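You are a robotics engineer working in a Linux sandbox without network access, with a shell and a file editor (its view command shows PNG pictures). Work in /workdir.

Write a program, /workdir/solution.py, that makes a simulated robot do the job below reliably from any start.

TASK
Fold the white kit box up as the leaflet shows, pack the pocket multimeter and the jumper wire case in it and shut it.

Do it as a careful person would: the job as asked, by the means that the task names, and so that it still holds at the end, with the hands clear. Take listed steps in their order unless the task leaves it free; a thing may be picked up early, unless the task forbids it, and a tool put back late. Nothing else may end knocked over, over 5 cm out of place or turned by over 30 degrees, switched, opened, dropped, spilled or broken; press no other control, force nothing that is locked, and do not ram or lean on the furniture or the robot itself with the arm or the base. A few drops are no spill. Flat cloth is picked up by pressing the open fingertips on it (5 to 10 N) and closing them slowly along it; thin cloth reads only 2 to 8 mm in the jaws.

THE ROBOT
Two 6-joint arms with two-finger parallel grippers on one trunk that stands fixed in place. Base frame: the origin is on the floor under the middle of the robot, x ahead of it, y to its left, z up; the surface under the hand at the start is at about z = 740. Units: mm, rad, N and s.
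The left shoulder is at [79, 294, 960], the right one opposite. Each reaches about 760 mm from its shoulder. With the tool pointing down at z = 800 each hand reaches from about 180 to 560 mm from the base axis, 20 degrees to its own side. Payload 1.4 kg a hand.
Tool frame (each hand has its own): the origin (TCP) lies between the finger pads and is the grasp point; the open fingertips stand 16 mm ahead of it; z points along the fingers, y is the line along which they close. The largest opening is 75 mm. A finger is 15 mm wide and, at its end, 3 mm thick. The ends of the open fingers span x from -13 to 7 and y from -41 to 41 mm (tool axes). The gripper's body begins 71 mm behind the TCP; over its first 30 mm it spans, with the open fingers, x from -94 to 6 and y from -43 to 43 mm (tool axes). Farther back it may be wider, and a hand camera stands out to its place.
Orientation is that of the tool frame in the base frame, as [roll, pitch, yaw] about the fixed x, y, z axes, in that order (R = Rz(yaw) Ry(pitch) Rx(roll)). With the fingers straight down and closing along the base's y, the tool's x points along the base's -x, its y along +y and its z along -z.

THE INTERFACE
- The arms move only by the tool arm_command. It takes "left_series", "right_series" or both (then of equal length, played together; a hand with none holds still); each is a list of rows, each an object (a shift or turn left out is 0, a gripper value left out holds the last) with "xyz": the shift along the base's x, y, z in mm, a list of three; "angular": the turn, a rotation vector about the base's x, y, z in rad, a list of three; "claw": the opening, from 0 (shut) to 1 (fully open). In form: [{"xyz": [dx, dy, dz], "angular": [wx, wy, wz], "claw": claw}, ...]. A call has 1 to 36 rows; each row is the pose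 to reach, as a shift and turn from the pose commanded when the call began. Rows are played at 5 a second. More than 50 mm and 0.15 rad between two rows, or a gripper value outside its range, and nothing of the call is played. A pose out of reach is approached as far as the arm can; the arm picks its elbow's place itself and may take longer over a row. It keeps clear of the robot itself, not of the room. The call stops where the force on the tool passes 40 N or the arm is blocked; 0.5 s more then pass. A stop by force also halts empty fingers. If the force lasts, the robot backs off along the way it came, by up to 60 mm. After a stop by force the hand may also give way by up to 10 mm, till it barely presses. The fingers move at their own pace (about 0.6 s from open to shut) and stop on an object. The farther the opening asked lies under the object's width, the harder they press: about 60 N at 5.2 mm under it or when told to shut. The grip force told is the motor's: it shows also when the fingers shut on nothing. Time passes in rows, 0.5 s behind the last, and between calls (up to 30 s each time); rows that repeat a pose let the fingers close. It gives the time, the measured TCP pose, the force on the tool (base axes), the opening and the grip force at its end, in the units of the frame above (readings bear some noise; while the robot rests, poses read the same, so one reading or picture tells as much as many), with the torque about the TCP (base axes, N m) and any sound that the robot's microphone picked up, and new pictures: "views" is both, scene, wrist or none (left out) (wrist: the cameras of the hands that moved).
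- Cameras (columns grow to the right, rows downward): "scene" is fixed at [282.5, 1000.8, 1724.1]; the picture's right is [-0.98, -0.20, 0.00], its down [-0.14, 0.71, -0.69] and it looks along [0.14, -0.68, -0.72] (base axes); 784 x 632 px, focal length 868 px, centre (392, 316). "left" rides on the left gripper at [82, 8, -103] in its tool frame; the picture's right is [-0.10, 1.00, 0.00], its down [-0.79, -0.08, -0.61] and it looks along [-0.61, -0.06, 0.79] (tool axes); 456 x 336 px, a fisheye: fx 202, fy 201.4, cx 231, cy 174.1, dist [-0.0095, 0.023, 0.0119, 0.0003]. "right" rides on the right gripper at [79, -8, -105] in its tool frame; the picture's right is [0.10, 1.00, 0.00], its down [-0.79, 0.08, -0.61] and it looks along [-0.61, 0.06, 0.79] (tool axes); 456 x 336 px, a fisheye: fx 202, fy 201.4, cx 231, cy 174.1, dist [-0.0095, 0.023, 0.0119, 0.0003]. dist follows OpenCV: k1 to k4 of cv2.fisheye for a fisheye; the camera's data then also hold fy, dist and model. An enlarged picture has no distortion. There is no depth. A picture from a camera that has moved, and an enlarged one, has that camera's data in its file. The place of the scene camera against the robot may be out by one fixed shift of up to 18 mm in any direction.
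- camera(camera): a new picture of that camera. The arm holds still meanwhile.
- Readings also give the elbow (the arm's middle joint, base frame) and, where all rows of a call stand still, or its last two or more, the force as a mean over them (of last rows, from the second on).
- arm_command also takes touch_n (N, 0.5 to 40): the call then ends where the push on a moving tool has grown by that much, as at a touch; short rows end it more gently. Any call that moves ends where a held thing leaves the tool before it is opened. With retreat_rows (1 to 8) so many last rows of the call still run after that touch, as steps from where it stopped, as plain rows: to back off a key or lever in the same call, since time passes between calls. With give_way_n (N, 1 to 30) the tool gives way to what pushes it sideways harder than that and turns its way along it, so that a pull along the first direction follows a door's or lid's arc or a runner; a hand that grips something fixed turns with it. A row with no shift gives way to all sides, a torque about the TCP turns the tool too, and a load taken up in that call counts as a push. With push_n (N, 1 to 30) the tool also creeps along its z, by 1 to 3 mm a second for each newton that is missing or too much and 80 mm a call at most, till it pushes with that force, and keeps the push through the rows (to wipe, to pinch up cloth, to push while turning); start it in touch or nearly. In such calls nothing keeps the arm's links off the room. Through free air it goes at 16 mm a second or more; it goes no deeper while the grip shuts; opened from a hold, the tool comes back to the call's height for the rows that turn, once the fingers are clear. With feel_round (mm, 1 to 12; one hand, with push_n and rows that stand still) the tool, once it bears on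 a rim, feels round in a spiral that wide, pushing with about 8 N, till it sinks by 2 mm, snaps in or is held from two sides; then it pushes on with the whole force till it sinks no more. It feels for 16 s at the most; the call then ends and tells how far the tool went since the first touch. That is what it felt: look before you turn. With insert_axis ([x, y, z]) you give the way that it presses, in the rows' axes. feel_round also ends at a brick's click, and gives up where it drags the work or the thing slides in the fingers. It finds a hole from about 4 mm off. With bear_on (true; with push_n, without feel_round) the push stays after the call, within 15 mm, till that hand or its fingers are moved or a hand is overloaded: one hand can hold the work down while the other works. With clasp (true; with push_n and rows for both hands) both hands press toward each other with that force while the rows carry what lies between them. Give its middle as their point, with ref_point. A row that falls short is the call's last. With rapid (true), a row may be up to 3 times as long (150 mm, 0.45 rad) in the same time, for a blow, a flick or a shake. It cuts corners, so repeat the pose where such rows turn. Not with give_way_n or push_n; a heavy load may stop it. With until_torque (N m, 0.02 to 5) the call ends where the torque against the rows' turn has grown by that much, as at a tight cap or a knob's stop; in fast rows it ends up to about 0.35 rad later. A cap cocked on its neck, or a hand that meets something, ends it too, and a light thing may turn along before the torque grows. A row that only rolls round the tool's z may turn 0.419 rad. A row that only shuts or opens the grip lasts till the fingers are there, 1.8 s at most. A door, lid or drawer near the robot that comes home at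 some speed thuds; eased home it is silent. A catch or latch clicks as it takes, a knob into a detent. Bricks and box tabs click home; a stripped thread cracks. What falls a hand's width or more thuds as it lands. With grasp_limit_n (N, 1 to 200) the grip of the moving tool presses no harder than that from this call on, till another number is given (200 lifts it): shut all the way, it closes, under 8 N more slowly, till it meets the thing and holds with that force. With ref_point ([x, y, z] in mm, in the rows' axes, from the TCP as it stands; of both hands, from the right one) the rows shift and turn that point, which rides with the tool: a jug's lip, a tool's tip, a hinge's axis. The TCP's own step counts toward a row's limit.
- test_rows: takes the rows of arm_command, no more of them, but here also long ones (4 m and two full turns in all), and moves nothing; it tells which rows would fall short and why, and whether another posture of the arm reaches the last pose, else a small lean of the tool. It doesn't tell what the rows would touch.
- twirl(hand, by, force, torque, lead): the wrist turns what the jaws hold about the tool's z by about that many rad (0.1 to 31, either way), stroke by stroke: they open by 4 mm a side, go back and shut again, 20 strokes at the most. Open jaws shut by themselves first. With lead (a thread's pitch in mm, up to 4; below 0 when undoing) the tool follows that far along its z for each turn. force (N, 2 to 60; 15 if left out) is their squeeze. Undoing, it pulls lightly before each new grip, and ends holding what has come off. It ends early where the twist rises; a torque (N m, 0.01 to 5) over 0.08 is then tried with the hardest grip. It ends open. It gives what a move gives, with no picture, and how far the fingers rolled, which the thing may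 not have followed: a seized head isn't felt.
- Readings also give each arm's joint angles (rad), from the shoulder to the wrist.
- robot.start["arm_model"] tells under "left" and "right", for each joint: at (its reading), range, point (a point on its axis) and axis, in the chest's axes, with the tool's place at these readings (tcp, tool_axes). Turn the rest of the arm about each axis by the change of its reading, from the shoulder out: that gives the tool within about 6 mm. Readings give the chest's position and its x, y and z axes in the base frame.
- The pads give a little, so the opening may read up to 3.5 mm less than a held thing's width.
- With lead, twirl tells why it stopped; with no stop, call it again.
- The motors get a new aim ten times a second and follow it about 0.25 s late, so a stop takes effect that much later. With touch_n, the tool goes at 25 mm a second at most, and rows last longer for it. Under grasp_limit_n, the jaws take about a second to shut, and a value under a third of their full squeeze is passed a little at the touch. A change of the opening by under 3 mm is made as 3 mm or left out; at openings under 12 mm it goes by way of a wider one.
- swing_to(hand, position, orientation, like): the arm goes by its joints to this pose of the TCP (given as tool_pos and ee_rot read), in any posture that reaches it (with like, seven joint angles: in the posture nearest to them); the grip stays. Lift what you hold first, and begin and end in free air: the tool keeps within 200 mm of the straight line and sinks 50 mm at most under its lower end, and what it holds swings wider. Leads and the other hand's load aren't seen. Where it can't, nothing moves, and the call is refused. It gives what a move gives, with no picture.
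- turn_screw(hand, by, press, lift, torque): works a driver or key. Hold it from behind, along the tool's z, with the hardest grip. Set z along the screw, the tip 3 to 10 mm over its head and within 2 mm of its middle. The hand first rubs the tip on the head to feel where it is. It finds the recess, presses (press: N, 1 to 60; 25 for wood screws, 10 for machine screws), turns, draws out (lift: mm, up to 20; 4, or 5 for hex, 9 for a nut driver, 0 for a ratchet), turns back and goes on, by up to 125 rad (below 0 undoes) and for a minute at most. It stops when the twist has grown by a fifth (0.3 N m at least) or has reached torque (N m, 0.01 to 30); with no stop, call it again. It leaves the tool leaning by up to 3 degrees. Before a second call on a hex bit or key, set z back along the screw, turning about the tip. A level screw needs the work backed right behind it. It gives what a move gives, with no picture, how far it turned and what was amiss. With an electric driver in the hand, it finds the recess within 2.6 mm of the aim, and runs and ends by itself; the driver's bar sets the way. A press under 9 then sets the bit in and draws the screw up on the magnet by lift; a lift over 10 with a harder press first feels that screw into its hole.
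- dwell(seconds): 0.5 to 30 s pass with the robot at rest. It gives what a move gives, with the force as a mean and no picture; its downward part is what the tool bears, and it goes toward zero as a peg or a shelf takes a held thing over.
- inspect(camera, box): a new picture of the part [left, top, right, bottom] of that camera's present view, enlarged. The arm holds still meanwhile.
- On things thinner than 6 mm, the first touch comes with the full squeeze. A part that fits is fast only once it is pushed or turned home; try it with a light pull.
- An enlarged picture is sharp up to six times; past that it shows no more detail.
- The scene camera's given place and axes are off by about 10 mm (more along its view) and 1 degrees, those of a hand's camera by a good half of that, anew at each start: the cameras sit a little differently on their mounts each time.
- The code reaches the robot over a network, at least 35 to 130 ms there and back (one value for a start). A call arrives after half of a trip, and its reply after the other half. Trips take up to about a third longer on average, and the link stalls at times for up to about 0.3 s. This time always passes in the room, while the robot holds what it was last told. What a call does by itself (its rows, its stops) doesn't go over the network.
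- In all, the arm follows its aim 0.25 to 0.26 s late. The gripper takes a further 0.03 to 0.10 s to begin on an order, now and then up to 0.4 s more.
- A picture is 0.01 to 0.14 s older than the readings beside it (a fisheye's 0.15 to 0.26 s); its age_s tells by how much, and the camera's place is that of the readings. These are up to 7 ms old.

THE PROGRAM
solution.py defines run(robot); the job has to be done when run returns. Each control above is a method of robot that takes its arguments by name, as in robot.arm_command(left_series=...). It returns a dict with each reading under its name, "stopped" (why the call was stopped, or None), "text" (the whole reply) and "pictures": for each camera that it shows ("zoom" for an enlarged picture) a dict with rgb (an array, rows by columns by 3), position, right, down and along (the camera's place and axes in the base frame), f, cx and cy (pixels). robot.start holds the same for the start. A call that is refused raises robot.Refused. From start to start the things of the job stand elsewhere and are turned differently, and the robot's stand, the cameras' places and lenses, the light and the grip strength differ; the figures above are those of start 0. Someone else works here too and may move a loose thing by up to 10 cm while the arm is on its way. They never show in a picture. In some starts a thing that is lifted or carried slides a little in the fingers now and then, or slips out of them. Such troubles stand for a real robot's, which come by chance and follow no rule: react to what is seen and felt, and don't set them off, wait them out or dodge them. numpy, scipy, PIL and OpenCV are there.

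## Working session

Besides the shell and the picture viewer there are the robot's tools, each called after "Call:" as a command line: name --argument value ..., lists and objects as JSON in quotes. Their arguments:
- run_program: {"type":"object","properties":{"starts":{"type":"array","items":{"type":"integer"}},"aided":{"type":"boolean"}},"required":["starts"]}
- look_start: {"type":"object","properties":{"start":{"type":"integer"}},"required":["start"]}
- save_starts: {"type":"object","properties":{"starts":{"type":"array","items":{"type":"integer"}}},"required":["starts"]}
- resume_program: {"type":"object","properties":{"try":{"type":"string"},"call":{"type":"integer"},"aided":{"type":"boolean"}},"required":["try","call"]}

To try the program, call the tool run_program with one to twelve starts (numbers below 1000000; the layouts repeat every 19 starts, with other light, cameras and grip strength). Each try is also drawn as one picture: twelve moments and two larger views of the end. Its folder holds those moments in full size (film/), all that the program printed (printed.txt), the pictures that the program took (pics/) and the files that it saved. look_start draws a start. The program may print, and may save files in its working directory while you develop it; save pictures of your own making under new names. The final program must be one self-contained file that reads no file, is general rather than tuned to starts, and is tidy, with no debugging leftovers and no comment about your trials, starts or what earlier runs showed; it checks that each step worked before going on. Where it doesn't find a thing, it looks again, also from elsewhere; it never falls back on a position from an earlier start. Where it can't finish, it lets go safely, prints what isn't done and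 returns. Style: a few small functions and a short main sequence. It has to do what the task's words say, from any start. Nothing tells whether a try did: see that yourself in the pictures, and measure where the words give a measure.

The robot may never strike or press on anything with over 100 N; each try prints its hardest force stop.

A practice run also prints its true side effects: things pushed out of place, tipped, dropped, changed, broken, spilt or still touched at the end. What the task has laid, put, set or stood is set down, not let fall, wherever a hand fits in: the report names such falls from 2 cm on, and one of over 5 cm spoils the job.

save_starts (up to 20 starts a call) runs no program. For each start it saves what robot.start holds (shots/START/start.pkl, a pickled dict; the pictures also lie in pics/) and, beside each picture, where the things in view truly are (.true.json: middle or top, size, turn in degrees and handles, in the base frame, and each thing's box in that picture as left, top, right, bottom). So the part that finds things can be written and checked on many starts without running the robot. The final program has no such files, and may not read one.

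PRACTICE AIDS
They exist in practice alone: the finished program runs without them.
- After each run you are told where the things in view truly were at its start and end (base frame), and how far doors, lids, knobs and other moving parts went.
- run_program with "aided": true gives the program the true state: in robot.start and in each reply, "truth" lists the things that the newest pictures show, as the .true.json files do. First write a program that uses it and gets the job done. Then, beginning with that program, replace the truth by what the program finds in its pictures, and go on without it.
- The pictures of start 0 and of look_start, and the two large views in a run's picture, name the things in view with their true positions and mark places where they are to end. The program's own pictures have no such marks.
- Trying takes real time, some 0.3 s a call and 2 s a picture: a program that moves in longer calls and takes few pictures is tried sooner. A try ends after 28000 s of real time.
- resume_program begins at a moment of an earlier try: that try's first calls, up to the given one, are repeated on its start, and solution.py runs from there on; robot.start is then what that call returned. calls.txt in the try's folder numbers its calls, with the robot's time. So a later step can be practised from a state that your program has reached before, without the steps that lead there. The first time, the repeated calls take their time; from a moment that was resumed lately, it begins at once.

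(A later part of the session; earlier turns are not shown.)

View /workdir/m.png

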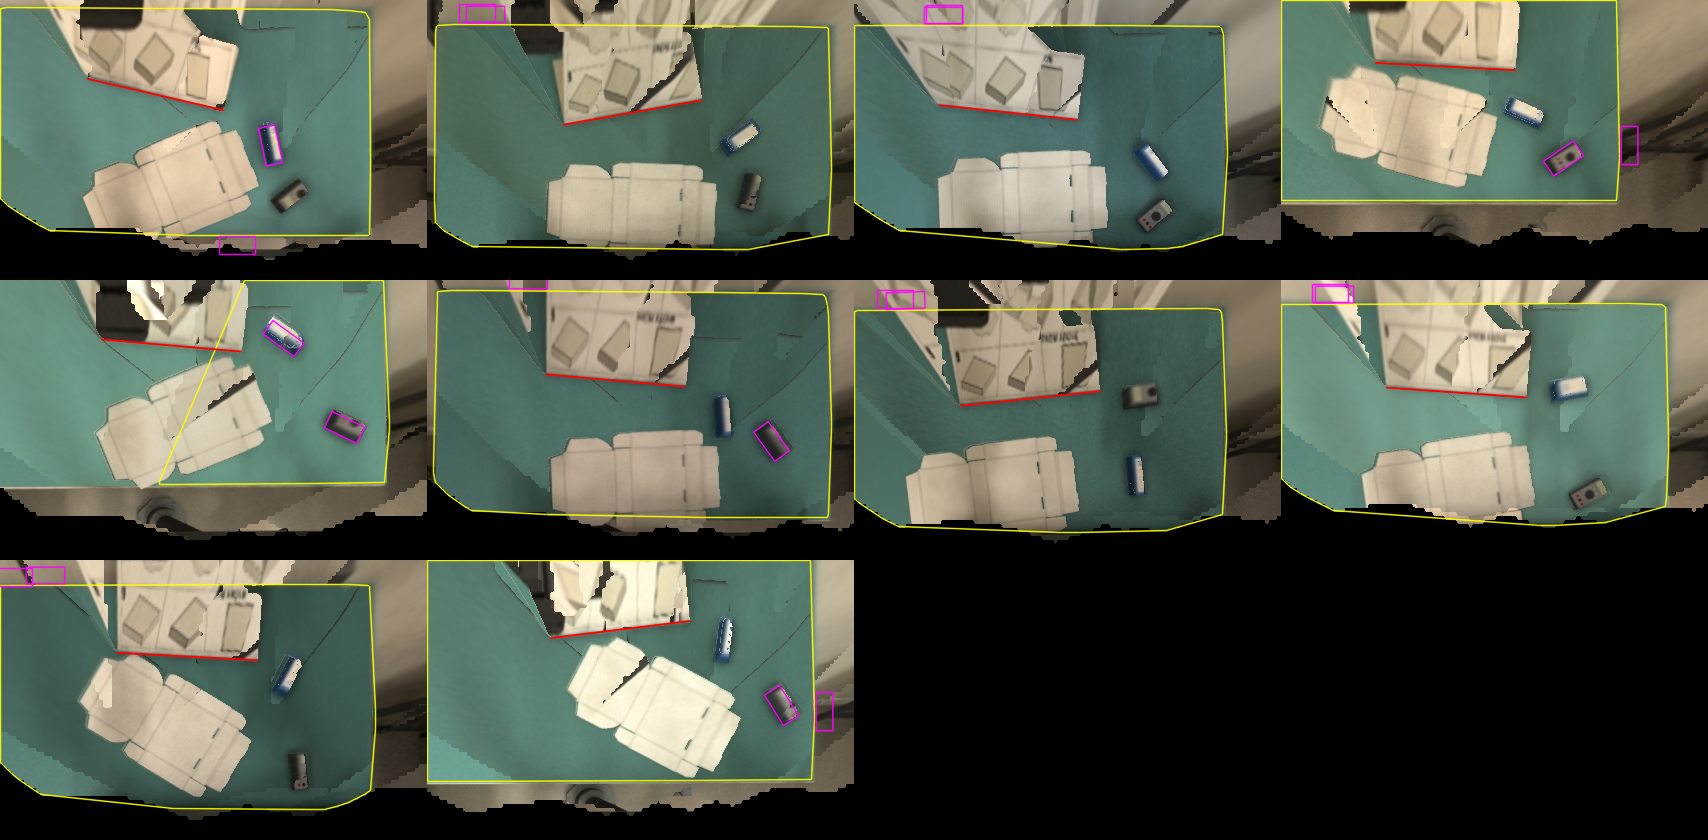

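```bash
cd /workdir; wc -l src/*.py dev/*.py; cat src/a_geometry.py
```

```text
   296 src/a_geometry.py
   236 src/b_motion.py
   284 src/c_vision.py
   462 src/d_folding.py
   116 src/e_packing.py
    78 dev/aid.py
    34 dev/armmodel.py
    53 dev/body.py
    41 dev/cal.py
    43 dev/collfit.py
    22 dev/collfit2.py
    17 dev/fake.py
    40 dev/fingers.py
    63 dev/fit0.py
    42 dev/handeye.py
    61 dev/kin.py
    60 dev/lib.py
    49 dev/model.py
    44 dev/old_clamp.py
   152 dev/old_lever.py
   102 dev/old_lever2.py
   113 dev/old_nip.py
   145 dev/old_nip2.py
    41 dev/refine.py
    11 dev/replay.py
    15 dev/s_back.py
    14 dev/s_flaps.py
    11 dev/s_shoehorn.py
    21 dev/scan.py
     9 dev/stiff.py
    26 dev/t.py
    43 dev/views.py
    21 dev/x15.py
  2765 total
import itertools
import re
from typing import NamedTuple

import cv2
import numpy as np
from scipy.linalg import block_diag
from scipy.optimize import least_squares
from scipy.spatial.distance import cdist
from scipy.spatial.transform import Rotation

X, Y, Z = np.eye(3)
TABLE = 740.0
HANDS = ('left', 'right')


class Failed(Exception):
    """A step did not work."""


# ---------------------------------------------------------------- poses

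def unit(v):
    return np.asarray(v, float) / np.linalg.norm(v)


def cross(a, b):
    return np.array([a[1] * b[2] - a[2] * b[1], a[2] * b[0] - a[0] * b[2], a[0] * b[1] - a[1] * b[0]])


def rotation(vector):
    return cv2.Rodrigues(np.asarray(vector, float))[0]


def rotvec(matrix):
    return Rotation.from_matrix(matrix).as_rotvec()


def pose(axes=np.eye(3), place=(0, 0, 0)):
    T = np.eye(4)
    T[:3, :3], T[:3, 3] = axes, place
    return T


def inverse(T):
    return pose(T[:3, :3].T, -T[:3, :3].T @ T[:3, 3])


def apply(T, points):
    return np.asarray(points, float) @ T[:3, :3].T + T[:3, 3]


def shift(*offset):
    return pose(place=offset)


def turn(axis, degrees, about=(0, 0, 0)):
    R = rotation(np.radians(degrees) * np.asarray(axis, float))
    return pose(R, about - R @ about)


def on_table(x, y, yaw):
    return shift(x, y, TABLE) @ turn(Z, yaw)


def heading(T):
    return np.degrees(np.arctan2(T[1, 0], T[0, 0]))


def blend(A, B, share):
    turned = rotation(rotvec(B[:3, :3] @ A[:3, :3].T) * share)
    return pose(turned @ A[:3, :3], A[:3, 3] + (B[:3, 3] - A[:3, 3]) * share)


def ray(degrees):
    return np.array([np.cos(np.radians(degrees)), np.sin(np.radians(degrees)), 0])


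# ---------------------------------------------------------------- the arms

SIDE = {'left': 1, 'right': -1}
UPPER_ARM, FOREARM, FOREARM_BEND, WRIST_LINK, HAND_LENGTH, HAND_OFFSET = 264.0, 252.2, 0.2402, 74.1, 166.0, 44.5
JOINT_RANGE = np.array([[-2.58, 3.01], [-1.53, 2.05], [0.45, 3.05], [-1.535, 1.535], [0.04, 3.10], [-2.05, 2.05]])
JOINT_STIFFNESS = np.array([70, 70, 70, 10, 10, 10]) * 1e3  # N mm per rad
TIP = np.array([-1.5, 0, 16])  # between the fingertips, in the tool frame
WIDEST = 75.0
FIRM = 55  # a limit on the squeeze that lets the gripper use its whole strength, in N


def shoulder(hand):
    return np.array([60, 300 * SIDE[hand], 960.0])


def joints_for(hand, T):
    """Joint angles for a tool pose. The elbow is stretched, and so out of its range, where the pose is too far."""
    x, z = T[:3, 0], T[:3, 2]
    wrist = T[:3, 3] - HAND_LENGTH * z - HAND_OFFSET * x - shoulder(hand)
    outward = unit(wrist * (1, 1, 0))
    across = cross(Z, outward)
    link = unit(z - (z @ across) * across)
    fore = wrist - WRIST_LINK * link
    reach, height = fore @ outward - 20, fore[2]
    cosine = (reach ** 2 + height ** 2 - UPPER_ARM ** 2 - FOREARM ** 2) / (2 * UPPER_ARM * FOREARM)
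    elbow = np.arccos(np.clip(cosine, -1, 1))
    lift = np.arctan2(reach, height) - np.arctan2(FOREARM * np.sin(elbow), UPPER_ARM + FOREARM * np.cos(elbow))
    pitch = np.arctan2(link @ outward, link[2]) % (2 * np.pi)
    x0 = cross(across, link)
    return np.array([-SIDE[hand] * np.arctan2(outward[1], outward[0]), lift, elbow + FOREARM_BEND,
                     pitch - lift - elbow - FOREARM_BEND, np.pi / 2 + SIDE[hand] * np.arcsin(z @ across),
                     -SIDE[hand] * np.arctan2(x @ cross(z, x0), x @ x0)])


def chain(hand, q):
    """The tool pose at these joint angles, with the joints' axes and a point on each."""
    side = SIDE[hand]
    outward = np.array([np.cos(q[0]), -side * np.sin(q[0]), 0])
    across = cross(Z, outward)
    upper, fore, link = (outward * np.sin(a) + Z * np.cos(a) for a in (q[1], q[1] + q[2] - FOREARM_BEND, q[1:4].sum()))
    points = shoulder(hand) + np.cumsum(
        [0 * Z, 20 * outward, UPPER_ARM * upper, FOREARM * fore, WRIST_LINK * link, 0 * Z], 0)
    z = link * np.sin(q[4]) - side * across * np.cos(q[4])
    x0 = cross(across, link)
    x = x0 * np.cos(q[5]) - side * cross(z, x0) * np.sin(q[5])
    T = pose(np.array([x, cross(z, x), z]).T, points[5] + HAND_LENGTH * z + HAND_OFFSET * x)
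    return T, np.array([-side * Z, across, across, across, -side * x0, -side * z]), points


def footing(hand, errors):
    """How an arm's foot is displaced. Its errors are six joint angles, a shift and two tilts."""
    return shift(*shoulder(hand) + errors[6:9]) @ pose(rotation([*errors[9:], 0])) @ shift(*-shoulder(hand))


def true_pose(hand, reading, errors):
    return footing(hand, errors) @ chain(hand, joints_for(hand, reading) + errors[:6])[0]


FINGER_BALLS = np.array([(x, radius, z, radius) for z, radius, xs in (
    (14.4, 1.6, (-7, -1.5, 4)), (6, 2.6, (-11, -4, 3)), (-3, 3.6, (-16, -7, 2.5)), (-14, 4.8, (-23, -11, 1)),
    (-27, 6.2, (-32, -16, 0)), (-42, 8, (-50, -25, -2)), (-58, 11, (-85, -65, -45, -25, -4))) for x in xs])
HAND_BALLS = np.array([(x, y, -80, 10) for x in (-85, -58, -31, -4) for y in (-34, 0, 34)]
                      + [(-44.5, 0, z, 31) for z in (-112, -140, -170)] + [(-82, 0, -100, 15), (92, 0, -115, 20)]
                      + [(x, 0, -115, 10) for x in (0, 25, 50)])
FINGERTIP_BALLS = 24  # so many of the first balls are the part of the fingers that works on things
GRIPPER_BALLS = 2 * len(FINGER_BALLS) + len(HAND_BALLS)


def arm_fingers(width):
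    finger = FINGER_BALLS + (0, width / 2, 0, 0)
    return np.hstack([finger, finger * (1, -1, 1, 1)]).reshape(-1, 4)


def arm_balls(hand, q, width):
    """The arm as balls (x, y, z, radius), from the fingertips to the shoulder."""
    T, axes, points = chain(hand, q)
    balls = np.vstack([arm_fingers(width), HAND_BALLS])
    balls[:, :3] = apply(T, balls[:, :3])
    motor = SIDE[hand] * axes[4]
    links = [(*points[4] + 42 * motor, 33), (*points[4] + 65 * motor, 33),
             (*(points[3] + points[4]) / 2 + 38 * motor, 30), (*points[3], 40), (*points[2], 50)]
    links += [(*points[3] + (points[2] - points[3]) * s, 36) for s in (0.16, 0.32, 0.48, 0.64, 0.8)]
    links += [(*points[2] + (points[1] - points[2]) * s, 38) for s in (0.2, 0.4, 0.6)]
    return np.vstack([balls, links])


class Block(NamedTuple):
    name: str
    frame: np.ndarray
    low: tuple
    high: tuple

    def gaps(self, balls):
        local = (balls[:, :3] - self.frame[:3, 3]) @ self.frame[:3, :3]
        beyond = np.maximum(self.low - local, local - self.high)
        return np.linalg.norm(np.maximum(beyond, 0), axis=1) + np.minimum(beyond.max(1), 0) - balls[:, 3]

    def covers(self, eye, points):
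        """Whether the block lies on the lines of sight from the eye through these points."""
        start, ways = apply(inverse(self.frame), eye), (points - eye) @ self.frame[:3, :3] + 1e-9
        a, b = (self.low - start) / ways, (self.high - start) / ways
        return np.maximum(np.minimum(a, b).max(-1), 0) < np.maximum(a, b).min(-1)


STAND = (Block('beam', pose(), (-110, -430, 790), (140, 430, 880)), Block('pole', pose(), (-90, -40, 0), (-10, 40, 1800)))
TABLE_TOP = Block('table', pose(), (0, -2000, 0), (2000, 2000, TABLE))


# ---------------------------------------------------------------- the box
# Its frame lies under the middle of the base: y points to the lid, x to the right side.

CARD = 3.0
CREASE_MOMENT = 130  # what it takes to fold a long crease, in N mm


def mirrored(outline):
    return [(-x, y) for x, y in outline[::-1]]


def symmetric(half):
    return half + mirrored(half)


class Panel(NamedTuple):
    parent: str
    axis: tuple
    pivot: tuple
    outline: list


SIDE_WALL = [(96.6, -78.2), (143.5, -78.2), (143.5, 78.2), (96.6, 78.2)]
FRONT_EAR = [(98.8, -78.2), (98.8, -137.1), (131.0, -137.1), (141.4, -116.5), (141.4, -78.2)]
BACK_EAR = [(99.5, 78.2), (141.5, 78.2), (141.5, 112.7), (131.2, 132.4), (99.5, 132.4)]
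WING = [(91.8, 134.8), (98.3, 136), (106.7, 141.2), (113.6, 149), (122.4, 163.3), (129.9, 178.5), (129.9, 259.9),
        (91.8, 275.3)]
SLOT = [(34.7, -76.8), (70.9, -76.8), (70.9, -72.5), (34.7, -72.5)]
PANELS = {
    'base': Panel(None, None, None, symmetric([(96.6, -81.6), (96.6, 81.6)])),
    'right side': Panel('base', -Y, (96.6, 0), SIDE_WALL),
    'left side': Panel('base', Y, (-96.6, 0), mirrored(SIDE_WALL)),
    'right front ear': Panel('right side', -X, (96.6, -78.2), FRONT_EAR),
    'left front ear': Panel('left side', -X, (-96.6, -78.2), mirrored(FRONT_EAR)),
    'right back ear': Panel('right side', X, (96.6, 78.2), BACK_EAR),
    'left back ear': Panel('left side', X, (-96.6, 78.2), mirrored(BACK_EAR)),
    'front wall': Panel('base', -X, (0, -81.6), symmetric([(97, -128.5), (97, -81.6)])),
    'wall top': Panel('front wall', -X, (0, -128.5), symmetric([(93, -135.3), (93, -128.5)])),
    'inner wall': Panel('wall top', -X, (0, -135.3), symmetric(
        [(35.5, -179), (37, -182), (69, -182), (70.5, -179), (89.7, -179), (92.8, -135.3)])),
    'back wall': Panel('base', X, (0, 81.6), symmetric([(96.4, 81.6), (96.4, 128.7)])),
    'lid': Panel('back wall', X, (0, 128.7), symmetric([(92.5, 128.7), (92.5, 281.7)])),
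    'right lid wing': Panel('lid', -Y, (91.8, 281.7), WING),
    'left lid wing': Panel('lid', Y, (-91.8, 281.7), mirrored(WING)),
    'lid flap': Panel('lid', X, (0, 281.7), symmetric([(86.5, 281.7), (75, 320)])),
}


class Box:
    """Where the box lies and how far each crease is folded, in degrees."""

    def __init__(self, frame, angles=None):
        self.frame = frame
        self.angles = {**dict.fromkeys(list(PANELS)[1:], 0.0), **(angles or {})}
        self.frames = {'base': frame}
        for name, angle in self.angles.items():
            panel = PANELS[name]
            self.frames[name] = self.frames[panel.parent] @ turn(panel.axis, angle, np.r_[panel.pivot, CARD / 2])

    def folded(self, angles):
        return Box(self.frame, {**self.angles, **angles})

    def crease(self, name):
        """A crease's frame: x runs out along the unfolded panel, y is the way it folds, z is its axis."""
        panel = PANELS[name]
        return self.frames[panel.parent] @ pose(np.array([cross(Z, panel.axis), Z, panel.axis]).T,
                                                (*panel.pivot, CARD / 2))

    def blocks(self, moving=()):
        """The panels as obstacles, but for the moving ones and what hangs on them."""
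        left_out, blocks = set(moving), []
        for name, panel in PANELS.items():
            if name in left_out or panel.parent in left_out:
                left_out.add(name)
            else:
                blocks.append(Block(name, self.frames[name], (*np.min(panel.outline, 0), 0),
                                    (*np.max(panel.outline, 0), CARD)))
        return blocks


# ---------------------------------------------------------------- what is believed

ARM_ERRORS = np.r_[np.radians([0, 0.5, 0.4, 0, 0, 0]), 0, 0, -4, np.radians([0, -1.1])]
ARM_DOUBTS = np.r_[np.radians([0.4, 0.6, 0.6, 2.5, 1.5, 3]), 10, 2.5, 3, np.radians([0.25, 0.4])]
JOINT_SLACK = np.radians([0.12, 0.12, 0.12, 0.3, 0.3, 0.3])  # what differs from one posture to the next
ARM_PART, PLACE_PART = {'left': slice(0, 11), 'right': slice(11, 22)}, [22, 23, 24]
CREASE_PART = {name: 25 + k for k, name in enumerate(list(PANELS)[1:])}


def believed_box(values):
    return Box(on_table(*values[PLACE_PART]), {name: values[k] for name, k in CREASE_PART.items()})


class Belief:
    """The arms' errors, the box's place and the creases' angles, as a mean and its covariance."""

    def __init__(self):
        self.mean = np.r_[ARM_ERRORS, ARM_ERRORS, np.zeros(17)]
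        self.spread = np.diag(np.r_[ARM_DOUBTS, ARM_DOUBTS, np.full(17, 0.2)] ** 2)

    def errors(self, hand):
        return self.mean[ARM_PART[hand]]

    def reset(self, parts, values, doubts):
        self.mean[parts] = values
        self.spread[parts, :] = self.spread[:, parts] = 0
        self.spread[parts, parts] = np.square(doubts)

    def loosen(self, parts, doubts):
        self.spread[parts, parts] += np.square(doubts)
```

```bash
cd /workdir; cat src/b_motion.py
```

```text
# ---------------------------------------------------------------- moving

class Step(NamedTuple):
    """Where a hand is truly to be, how wide open, and with what force it is to push there."""
    pose: np.ndarray
    width: float
    force: np.ndarray = np.zeros(3)
    at: np.ndarray = TIP

    def moved(self, offset):
        return self._replace(pose=shift(*offset) @ self.pose)

    def lifted(self, height):
        return Step(shift(0, 0, height) @ self.pose, self.width, at=self.at)

    def back(self, distance):
        return Step(self.pose @ shift(0, 0, -distance), self.width)

    def toward(self, other, share):
        return Step(blend(self.pose, other.pose, share),
                    *(a + (b - a) * share for a, b in zip(self[1:], other[1:])))


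def other(hand):
    return HANDS[hand == 'left']


def parked(hand):
    return Step(chain(hand, np.array([-0.6, 0.0, 1.55, 1.3, np.pi / 2, 0]))[0], WIDEST)


def stride(A, B, pace):
    """How many rows it takes from one pose to the next at so many mm a row."""
    angle = np.linalg.norm(rotvec(B[:3, :3] @ A[:3, :3].T))
    return max(np.linalg.norm(B[:3, 3] - A[:3, 3]), 310 * angle) / pace


def apart(bulk, other_bulk):
    """The room between two arms, the lesser of that in their true and in their commanded postures."""
    pairs = zip(*(b[:, :, FINGERTIP_BALLS:].reshape(2, -1, 4) for b in (bulk, other_bulk)))
    return min((cdist(a[:, :3], b[:, :3]) - a[:, 3:] - b[:, 3]).min() for a, b in pairs) - 8


class Arm:
    def __init__(self, hand, reply):
        self.hand = hand
        self.errors = ARM_ERRORS
        self.mount = None  # the camera's frame in the tool's
        self.trim = np.zeros(6)  # what is added to the command against the joints' friction
        self.read(reply)
        self.command = self.reading
        self.step = Step(self.pose, WIDEST)

    def read(self, reply):
        turned = Rotation.from_euler('xyz', reply[self.hand + '_ee_rot']).as_matrix()
        self.reading = pose(turned, reply[self.hand + '_tool_pos'])
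        self.width = reply[self.hand + '_gripper_width']

    @property
    def pose(self):
        return true_pose(self.hand, self.reading, self.errors)

    def strain(self, step):
        """How far the soft joints give under the step's force."""
        if not step.force.any():
            return np.zeros(6)
        T, axes, points = chain(self.hand, joints_for(self.hand, step.pose))
        return np.cross(axes, apply(T, step.at) - points) @ step.force / JOINT_STIFFNESS

    def aim(self, step):
        """The joint angles to command so that the arm truly rests at the step's pose under the step's force."""
        q = joints_for(self.hand, inverse(footing(self.hand, self.errors)) @ step.pose)
        return q - self.errors[:6] + self.strain(step)

    def command_for(self, step):
        return chain(self.hand, self.aim(step) + self.trim)[0]

    def postures(self, steps):
        """The joint angles at the steps: as they truly will be, and as they are commanded."""
        return np.array([[joints_for(self.hand, step.pose) for step in steps], [self.aim(step) for step in steps]])

    def bulk(self, steps, postures=None, width=None):
        return np.array([[arm_balls(self.hand, q, width or step.width) for q, step in zip(angles, steps)]
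                         for angles in (self.postures(steps) if postures is None else postures)])


class Rig:
    """The robot's two arms and what they must keep clear of."""

    def __init__(self, robot):
        self.robot = robot
        self.arms = {hand: Arm(hand, robot.start) for hand in HANDS}
        self.belief = Belief()
        self.box = believed_box(self.belief.mean)
        self.things = {}

    def note(self, reply):
        for arm in self.arms.values():
            arm.read(reply)
        self.reply = reply
        for l in reply['text'].split('\n'):
            if not re.match('left|right|chest|time|stop', l): debug('TEXT', l[:150])
        return reply

    def wait(self, seconds):
        self.note(self.robot.dwell(seconds=seconds))

    def play(self, hand, steps, pace=10, rest=0, squeeze=None):
        """Lead a hand through the steps at so many mm a row. Returns what a stop has left of them."""
        arm, rows = self.arms[hand], []
        last, command = arm.step, arm.command
        for step in steps:
            count = int(max(stride(last.pose, step.pose, pace), stride(command, arm.command_for(step), pace))) + 1
            for i in range(count):
                between = last.toward(step, (i + 1) / count)
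                aim = arm.command_for(between)
                parts = int(stride(command, aim, 45)) + 1
                rows += [(blend(command, aim, (k + 1) / parts), between) for k in range(parts)]
                command = aim
            last = step
        rows += rows[-1:] * rest
        options = {'grasp_limit_n': squeeze} if squeeze else {}
        for first in range(0, len(rows), 36):
            part = rows[first:first + 36]
            series = [{'xyz': (T[:3, 3] - arm.command[:3, 3]).tolist(),
                       'angular': rotvec(T[:3, :3] @ arm.command[:3, :3].T).tolist(),
                       'claw': float(np.clip(step.width / WIDEST, 0, 1))} for T, step in part]
            reply = self.note(self.robot.arm_command(**{hand + '_series': series}, **options))
            arm.command, arm.step = part[-1]
            if reply['stopped'] or 'out of reach' in reply['text']:
                debug('STOP', (reply['stopped'] or '')[:200], [l for l in reply['text'].split('\n') if 'reach' in l])
                row = re.search(r'row (\d+)', reply['stopped'] or '')
                left = [step for _, step in rows[first + (min(int(row[1]), len(part)) - 1 if row else 0):]]
                arm.command, arm.step = arm.reading, Step(arm.pose, left[0].width)
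                return left
        return []

    def move(self, hand, steps, **options):
        """As play, but it takes the way up again after a jolt."""
        for _ in range(3):
            steps = self.play(hand, steps, **options)
            if not steps:
                return
        raise Failed(f'the {hand} hand is held up')

    def settle(self, hand, within=1.0):
        """Lead the command on till the hand has truly come to its step."""
        arm = self.arms[hand]
        for _ in range(3):
            if stride(arm.pose, arm.step.pose, within) < 1:
                break
            arm.trim = np.clip(arm.trim + joints_for(hand, arm.step.pose) - joints_for(hand, arm.pose), -0.15, 0.15)
            self.move(hand, [arm.step], pace=20, rest=1)

    def grip(self, hand, width, squeeze=FIRM):
        self.move(hand, [self.arms[hand].step._replace(width=width)], rest=2, squeeze=squeeze)
        return self.arms[hand].width

    def clearance(self, hand, steps, box=None, moving=(), working=True, mate=None, but=()):
        """The least room, in mm, that the arm has at these steps from its joints' ends and from all around."""
        arm, rest = self.arms[hand], self.arms[other(hand)]
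        postures = arm.postures(steps)
        angles = postures.reshape(-1, 6)
        room = {'joints': 150 * np.minimum(angles - JOINT_RANGE[:, 0], JOINT_RANGE[:, 1] - angles).min()}
        room['strain'] = 400 * (0.26 - np.abs([arm.strain(step) for step in steps]).max())
        if min(room.values()) > -10:
            both = arm.bulk(steps, postures)
            room['arm'] = apart(both, rest.bulk([rest.step]) if mate is None else mate)
            wide = arm.bulk(steps, postures, WIDEST).reshape(-1, 4)
            room['stand'] = min(block.gaps(wide).min() - 20 for block in STAND)
            bulk = both[0, :, FINGERTIP_BALLS if working else 0:].reshape(-1, 4)
            for block in [TABLE_TOP] + (box or self.box).blocks(moving):
                room[block.name] = 2 * block.gaps(bulk).min()
            for name, block in self.things.items():
                if name not in but:
                    room[name] = block.gaps(both[0].reshape(-1, 4)).min() - 8
        self.tightest = min(room, key=room.get)
        return room[self.tightest]

    def alone(self, hand, steps, **options):
        """The clearance with the other arm parked."""
        return self.clearance(hand, steps, mate=self.arms[other(hand)].bulk([parked(other(hand))]), **options)

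    def travel(self, hand, goal, but=()):
        """Bring a hand to a step through free air, by the lowest way that has room enough."""
        start, self.arms[hand].trim = self.arms[hand].step._replace(force=np.zeros(3)), np.zeros(6)
        ends = min(self.clearance(hand, [start, goal], working=False, but=but), 16)
        home = joints_for(hand, parked(hand).pose)
        ways = []
        for lift, homeward in itertools.product((0, 50, 100, 150), (0, 0.3, 0.6, 1)):
            a, b = (joints_for(hand, step.moved(lift * Z).pose) for step in (start, goal))
            middle = (a + b) / 2 * (1 - homeward) + home * homeward
            arc = [a + (middle - a) * s for s in np.arange(6) / 6] + [middle + (b - middle) * s for s in np.arange(7) / 6]
            way = [Step(chain(hand, q)[0], goal.width) for q in arc]
            way = [start.moved(lift / 2 * Z)] + way + [goal.moved(lift / 2 * Z), goal]
            ways.append((lift + 200 * homeward, way))
        best = None
        for _, way in sorted(ways, key=lambda w: w[0]):
            room = self.clearance(hand, way, working=False, but=but)
            if best is None or room > best[0]:
                best = room, way, self.tightest
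            if room > ends - 2:
                break
        if best[0] < 5: debug('travel', hand, best[0], best[2])
        self.move(hand, thinned([start] + best[1], 40), pace=42)

    def park(self, hand):
        if stride(self.arms[hand].step.pose, parked(hand).pose, 10) > 1:
            self.travel(hand, parked(hand))


def thinned(steps, pace):
    """The steps after the first, without those that lie less than a row apart."""
    kept = steps[:1]
    for step, following in zip(steps[1:], steps[2:]):
        if stride(kept[-1].pose, following.pose, pace) > 1:
            kept.append(step)
    return kept[1:] + steps[-1:]


def best_of(what, options, room_of):
    """The option that leaves the most room, less what it costs. Options are pairs of cost and choice."""
    best = (-np.inf, None, None)
    for cost, option in sorted(options, key=lambda pair: pair[0]):
        if 20 - cost <= best[0]:
            break
        room = room_of(option)
        merit = np.interp(room, (-100, -2, 0, 6, 20), (-2000, -1000, -30, 6, 20)) - cost
        if merit > best[0]:
            best = merit, room, option
    debug('plan', what, describe(best[2]), room_of(best[2]), RIG[0].tightest)
    if best[1] < -2:
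        raise Failed(f'no room to {what}')
    return best[2]
```

```bash
cd /workdir; cat src/c_vision.py
```

```text
# ---------------------------------------------------------------- seeing

class Picture:
    """What a hand's fisheye camera shows. Its frame is where the camera is taken to be."""

    def __init__(self, rig, hand):
        data = rig.robot.camera(camera=hand)['pictures'][hand]
        self.hand, self.readings = hand, {h: (arm.reading, arm.width) for h, arm in rig.arms.items()}
        self.rgb = cv2.GaussianBlur(data['rgb'].astype('f4'), (0, 0), 0.6)
        self.table_level = np.median(np.r_[self.rgb[greenness(*self.rgb.T).T > 0.9, 1], 90])
        self.focal, self.centre = np.array([data['f'], data['fy']]), np.array([data['cx'], data['cy']]) - 0.5
        self.distortion = np.r_[data['dist'][::-1], 1]
        axes = Rotation.from_matrix(np.array([data['right'], data['down'], data['along']]).T).as_matrix()
        self.frame = pose(axes, data['position'])
        self.mount = inverse(rig.arms[hand].reading) @ self.frame

    def place(self, rig, errors=None):
        """Work out where the camera was, and what of the arms stood in its view."""
        balls = []
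        for hand, (reading, width) in self.readings.items():
            T = true_pose(hand, reading, errors if hand == self.hand and errors is not None else rig.belief.errors(hand))
            balls.append(arm_balls(hand, joints_for(hand, T), width))
            if hand == self.hand:
                self.frame = T @ rig.arms[hand].mount
                balls[-1] = balls[-1][:GRIPPER_BALLS - 4]
        self.eye, self.balls = self.frame[:3, 3], np.vstack(balls) + (0, 0, 0, 3)
        return self

    def pixels(self, points, frame=None):
        local = apply(inverse(self.frame if frame is None else frame), points)
        radius = np.hypot(local[..., :1], local[..., 1:2]) + 1e-9
        angle = np.minimum(np.arctan2(radius, local[..., 2:]), 1.5)
        return self.centre + self.focal * local[..., :2] / radius * angle * np.polyval(self.distortion, angle ** 2)

    def within(self, pixels):
        return (np.abs(pixels - (228, 168)) < (226, 166)).all(-1) & (np.linalg.norm(pixels - self.centre, axis=-1) < 222)

    def shows(self, points):
        far, centres = np.linalg.norm(points - self.eye, axis=-1, keepdims=True), self.balls[:, :3] - self.eye
        depth = (points - self.eye) / far @ centres.T
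        hidden = ((centres ** 2).sum(1) - depth ** 2 < self.balls[:, 3] ** 2) & (depth > 0) & (depth < far)
        return self.within(self.pixels(points)) & ~hidden.any(-1)

    def colours(self, pixels):
        """Red, green and blue at these pixels."""
        return np.moveaxis(cv2.remap(self.rgb, pixels.astype('f4'), None, cv2.INTER_LINEAR), -1, 0) * self.within(pixels)

    def whiteness(self, red, green, blue):
        return (1 - greenness(red, green, blue)) * (red > 0.6 * self.table_level)


def greenness(red, green, blue):
    """1 on the table, 0 on anything grey, white or blue."""
    return np.clip(((green - red) / (green + red + 1) - 0.03) / 0.08, 0, 1) * (blue < 1.15 * green)


FINGER_MARKS = np.array([(4.5, -39.4, 13.9), (6.5, -61.0, -63.0), (4.5, 39.4, 13.9), (2.8, 62.5, -69.6)])  # left hand


def mounting(pictures):
    """How a camera sits on its hand, from where the open fingers' tips and outer corners show.

    The fingers are what stays dark in all the pictures."""
    first = pictures[0]
    light = np.max([p.rgb[..., 1] + 3 * np.maximum(p.rgb[..., 1] - p.rgb[..., 0], 0) for p in pictures], 0)
    light = cv2.resize(light, None, fx=4, fy=4)
    finger, around = np.percentile(light[560:1200, 320:1520], (15, 75))
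    parts = cv2.connectedComponents(np.uint8(light < 0.6 * finger + 0.4 * around))[1]
    dark = (np.argwhere(parts[:1160] == parts[-1, 920])[:, ::-1] - 1.5) / 4
    marks = FINGER_MARKS if first.hand == 'left' else FINGER_MARKS[[2, 3, 0, 1]] * (1, -1, 1)
    seen = []
    for side, way in ((-1, (0, -1)), (-1, (-1, 0)), (1, (0, -1)), (1, (1, 0))):
        half = dark[side * (dark[:, 0] - first.centre[0]) > 0]
        seen.append(half[half @ way > (half @ way).max() - 1.5].mean(0))

    def mount(x):
        return first.mount @ pose(rotation(0.008 * x[:3]), 7 * x[3:])

    fit = least_squares(lambda x: np.r_[(first.pixels(marks, mount(x)) - seen).ravel() / 0.4, x], np.zeros(6))
    debug(' mount', first.hand, fit.cost, fit.x)
    return mount(fit.x) if fit.cost < 25 else None


def drawn_blank():
    """The flat blank at two cells a mm: each cell holds the number of its panel, from 1, or 0."""
    sheet = np.zeros((1100, 700), np.uint8)
    for number, panel in enumerate(PANELS.values(), 1):
        cv2.fillPoly(sheet, [np.int32((panel.outline + SHEET_CORNER) * 32)], number, shift=4)
    return sheet


def blank_edges(spacing=5):
    """Points along the panels' outlines, on both faces: the panel's number, the point, the way along and the way out."""
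    edges = []
    for number, panel in enumerate(PANELS.values()):
        sense = np.sign(cv2.contourArea(np.float32(panel.outline), True))
        for a, b in zip(np.array(panel.outline), np.roll(panel.outline, -1, 0)):
            length, along = np.linalg.norm(b - a), np.r_[unit(b - a), 0]
            for distance in np.arange((length / 2 - 2) % spacing + 2, length - 2, spacing):
                edges += [(number, np.r_[a, z] + distance * along, along, sense * cross(along, Z)) for z in (0, CARD)]
    return map(np.array, zip(*edges))


SHEET_CORNER = np.array([175, 210])
SHEET = drawn_blank()
EDGE_PANELS, EDGE_POINTS, EDGE_WAYS, EDGE_NORMALS = blank_edges()


def covered(box, eye, points):
    """Whether the box lies on the lines of sight from the eye through these points."""
    hit = np.zeros(points.shape[:-1], bool)
    for number, frame in enumerate(box.frames.values(), 1):
        start, ways = apply(inverse(frame), eye), (points - eye) @ frame[:3, :3]
        for height in (0, CARD / 2, CARD):
            far = (height - start[2]) / (ways[..., 2] + 1e-9)
            cells = 2 * (start[:2] + far[..., None] * ways[..., :2] + SHEET_CORNER) + 0.5
            cells = np.clip(cells, 0, (699, 1099)).astype(int)
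            hit |= (SHEET[cells[..., 1], cells[..., 0]] == number) & (far > 0)
    return hit


def edge_points(box, edges=slice(None), beside=0):
    frames = np.array(list(box.frames.values()))[EDGE_PANELS[edges]]
    return np.einsum('nij,nj->ni', frames[:, :3, :3], (EDGE_POINTS + beside)[edges]) + frames[:, :3, 3]


def outline(box, picture):
    """The edge points on the box's outline in a picture, with their pixels and the outward normals there."""
    points, eye = edge_points(box), picture.eye
    faces = (EDGE_POINTS - CARD / 2) * Z
    ways, *sides = (edge_points(box, beside=v) - points for v in (EDGE_WAYS, EDGE_NORMALS, faces))
    outward = np.cross(points - eye, ways)
    square = np.linalg.norm(outward, axis=1) > 0.3 * np.linalg.norm(points - eye, axis=1)
    signs = [np.sign((side * outward).sum(1)) for side in sides]
    outward *= (signs[0] / np.linalg.norm(outward, axis=1))[:, None]
    edges = np.flatnonzero(square & (signs[0] == signs[1]))
    around = points[edges] + np.array([0.7, 2.5, 4])[:, None, None] * outward[edges]
    edges = edges[~covered(box, eye, around).any(0) & picture.shows(around[1])]
    pixels = picture.pixels(points[edges])
    normals = (picture.pixels((points + ways)[edges]) - pixels) @ [[0, -1], [1, 0]]
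    normals *= np.sign(((picture.pixels((points + outward)[edges]) - pixels) * normals).sum(1, keepdims=True))
    return edges, pixels, normals / np.linalg.norm(normals, axis=1, keepdims=True)


def card_edges(picture, pixels, normals, reach):
    """How far out along each normal the card gives way to the table, in pixels, and whether it does within reach."""
    places = np.arange(-reach.max() - 4, reach.max() + 4, 0.5)
    colours = picture.colours(pixels[:, None] + places[:, None] * normals[:, None])
    inside, outside = (cv2.blur(kind(*colours).astype('f4'), (4, 1)) for kind in (picture.whiteness, greenness))
    likely = (np.roll(inside, 3, 1) * np.roll(outside, -4, 1) > 0.5) & (np.abs(places) <= reach[:, None])
    fall = np.roll(colours[0], 1, 1) - np.roll(colours[0], -1, 1)
    rows, best = np.arange(len(fall)), np.argmax(fall * likely / (1 + (places / reach[:, None]) ** 2), 1)
    before, peak, after = (np.roll(fall, -k, 1)[rows, best] for k in (-1, 0, 1))
    fine = np.clip((before - after) / np.minimum(before - 2 * peak + after, -1e-6) / 4, -0.5, 0.5)
    return places[best] + fine, likely[rows, best] & (peak > 4)


def fit_outline(rig, picture):
    """Correct the belief by the box's outline in a picture. Returns whether the outline was found."""
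    belief, hand = rig.belief, picture.hand
    prior = np.r_[belief.mean, np.zeros(6)]
    spread = block_diag(belief.spread, np.diag(JOINT_SLACK ** 2))
    nudges = np.diag(np.sqrt(np.diag(spread)) / 1000)

    def scene(x):
        errors = x[ARM_PART[hand]] + np.r_[x[-6:], np.zeros(5)]
        return believed_box(x), true_pose(hand, picture.readings[hand][0], errors) @ rig.arms[hand].mount, errors

    x = prior
    for doubt in (3, 3, 2, 1, 0.5, 0.2, 0, 0):
        box, _, errors = scene(x)
        edges, pixels, normals = outline(box, picture.place(rig, errors))
        if len(edges) < 20:
            return False
        slopes = np.array([((picture.pixels(edge_points(box, edges), frame) - pixels) * normals).sum(1) / nudge.sum()
                           for nudge in nudges for box, frame, _ in [scene(x + nudge)]]).T
        reach = np.clip(doubt * np.sqrt((slopes @ spread * slopes).sum(1)), 2.5, 36)
        offsets, found = card_edges(picture, pixels, normals, reach)
        change = np.zeros(len(x))
        for scale in (2, 1, 0.5, 0.25, 0.2):
            weighted = slopes.T * found / (1 + ((offsets - slopes @ change) / (scale * reach)) ** 2)
            certainty = np.linalg.inv(spread) + weighted @ slopes
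            change = np.linalg.solve(certainty, weighted @ offsets + np.linalg.solve(spread, prior - x))
        x = x + change
    fitting = found & (np.abs(offsets - slopes @ change) < 1)
    surprise = np.sqrt((x - prior) @ np.linalg.solve(spread, x - prior))
    picture.report = f'{fitting.sum()}/{len(edges)} s{surprise:.1f}'; picture.marks = pixels, fitting
    if fitting.mean() < 0.5 or surprise > 8:
        return False
    belief.mean, belief.spread = x[:-6], np.linalg.inv(certainty)[:-6, :-6]
    picture.errors = scene(x)[2]
    return True


CELL = 3
TABLE_CELLS = np.dstack([*np.mgrid[60:900:CELL, -560:720:CELL], np.full((280, 427), TABLE)])


def table_view(picture):
    """The colours at the table's cells; black where the picture does not show them."""
    shown = cv2.resize(np.uint8(picture.shows(TABLE_CELLS[::4, ::4])), TABLE_CELLS.shape[1::-1]) > 0
    return picture.colours(picture.pixels(TABLE_CELLS)) * shown


def search(pictures, evidence, covers, guess, yaws, size, rim=4):
    """Where on the table a thing's outline matches the evidence best, as x, y and yaw, and how well, up to 1.

    The evidence is 1 for the thing and -1 for the table; covers(frame, eye, points) tells what the thing hides."""
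    reach = np.arange(-(size // CELL), size // CELL + 1) * CELL
    points = np.dstack([*np.meshgrid(reach + guess[0], reach + guess[1], indexing='ij'), np.full(2 * reach.shape, TABLE)])
    ring, best = np.ones((2 * rim + 1,) * 2, np.uint8), (-1, None)
    for yaw in yaws:
        score = seen = whole = 0
        for picture, signs in zip(pictures, evidence):
            mask = np.uint8(covers(on_table(*guess[:2], yaw), picture.eye, points))
            pattern = 2.0 * mask - cv2.erode(mask, ring) - cv2.dilate(mask, ring)
            score, seen = (total + cv2.filter2D(a, -1, b, borderType=cv2.BORDER_CONSTANT)
                           for total, a, b in ((score, signs, pattern), (seen, np.abs(signs), np.abs(pattern))))
            whole = max(whole, np.abs(pattern).sum())
        match = score / (seen + whole / 2)
        cell = np.unravel_index(match.argmax(), match.shape)
        best = max(best, (match[cell], (*TABLE_CELLS[cell][:2], yaw)))
    return best[1], best[0]


def table_outline(pictures):
    """The corners of as much of the table top as has been seen."""
    green = np.uint8(sum(greenness(*table_view(picture)) > 0.9 for picture in pictures) > 0)
    parts, sizes = cv2.connectedComponentsWithStats(cv2.morphologyEx(green, cv2.MORPH_OPEN, np.ones((4, 4))))[1:3]
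    return cv2.convexHull(np.float32(TABLE_CELLS[parts == 1 + sizes[1:, cv2.CC_STAT_AREA].argmax(), :2]))[:, 0]


def on_top(corners, points):
    """How far the points lie within the table's edges."""
    sides = np.roll(corners, -1, 0) - corners
    inward = sides[:, ::-1] * (-1, 1) / np.linalg.norm(sides, axis=1, keepdims=True)
    return (points[..., :2] @ inward.T - (corners * inward).sum(1)).min(-1)


def white_things(picture):
    colours = table_view(picture)
    return np.float32(picture.whiteness(*colours) - greenness(*colours))


def leaflet_at(frame, thickness=150):
    return Block('leaflet', frame @ turn(Y, 27), (0, -210, 0), (thickness, 210, 297))


def find_leaflet(rig, pictures):
    evidence = [white_things(p) * ~covered(rig.box, p.eye, TABLE_CELLS) for p in pictures]
    place = 620, 150, 0
    for turns in (range(-40, 41, 5), range(-6, 7, 2), range(-2, 3)):
        place, match = search(pictures, evidence, lambda frame, eye, points: leaflet_at(frame, 3).covers(eye, points),
                              place, place[2] + np.array(turns), 300)
    debug(' leaflet', np.array(place), match)
    return leaflet_at(on_table(*place)) if match > 0.2 else None


ITEM_SIZES = {'pocket multimeter': (54, 108, 23), 'jumper wire case': (50, 115, 18)}


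def item_at(name, frame):
    width, length, height = ITEM_SIZES[name]
    return Block(name, frame, (-width / 2, -length / 2, 0), (width / 2, length / 2, height))


def find_item(rig, name, pictures, guess=(450, -200, 0)):
    """The multimeter is told by its dark grey, the case by its blue."""
    evidence, table = [], on_top(rig.table, TABLE_CELLS) > -5
    for picture in pictures:
        red, green, blue = table_view(picture)
        bluish = (blue > 1.15 * green) & (blue > 1.4 * red)
        dark = (greenness(red, green, blue) < 0.5) & (red < 1.15 * picture.table_level) & ~bluish
        kind = bluish if name == 'jumper wire case' else dark
        evidence.append(np.float32(2 * kind - 1) * (green > 0) * table)
    place = guess
    for turns in (range(0, 180, 6), range(-6, 7, 2)):
        place, match = search(pictures, evidence, lambda frame, eye, points: item_at(name, frame).covers(eye, points),
                              place, place[2] + np.array(turns), 110, rim=2)
    debug(' item', name, np.array(place), match)
    rig.match = match
    return item_at(name, on_table(*place)) if match > 0.2 else None
```

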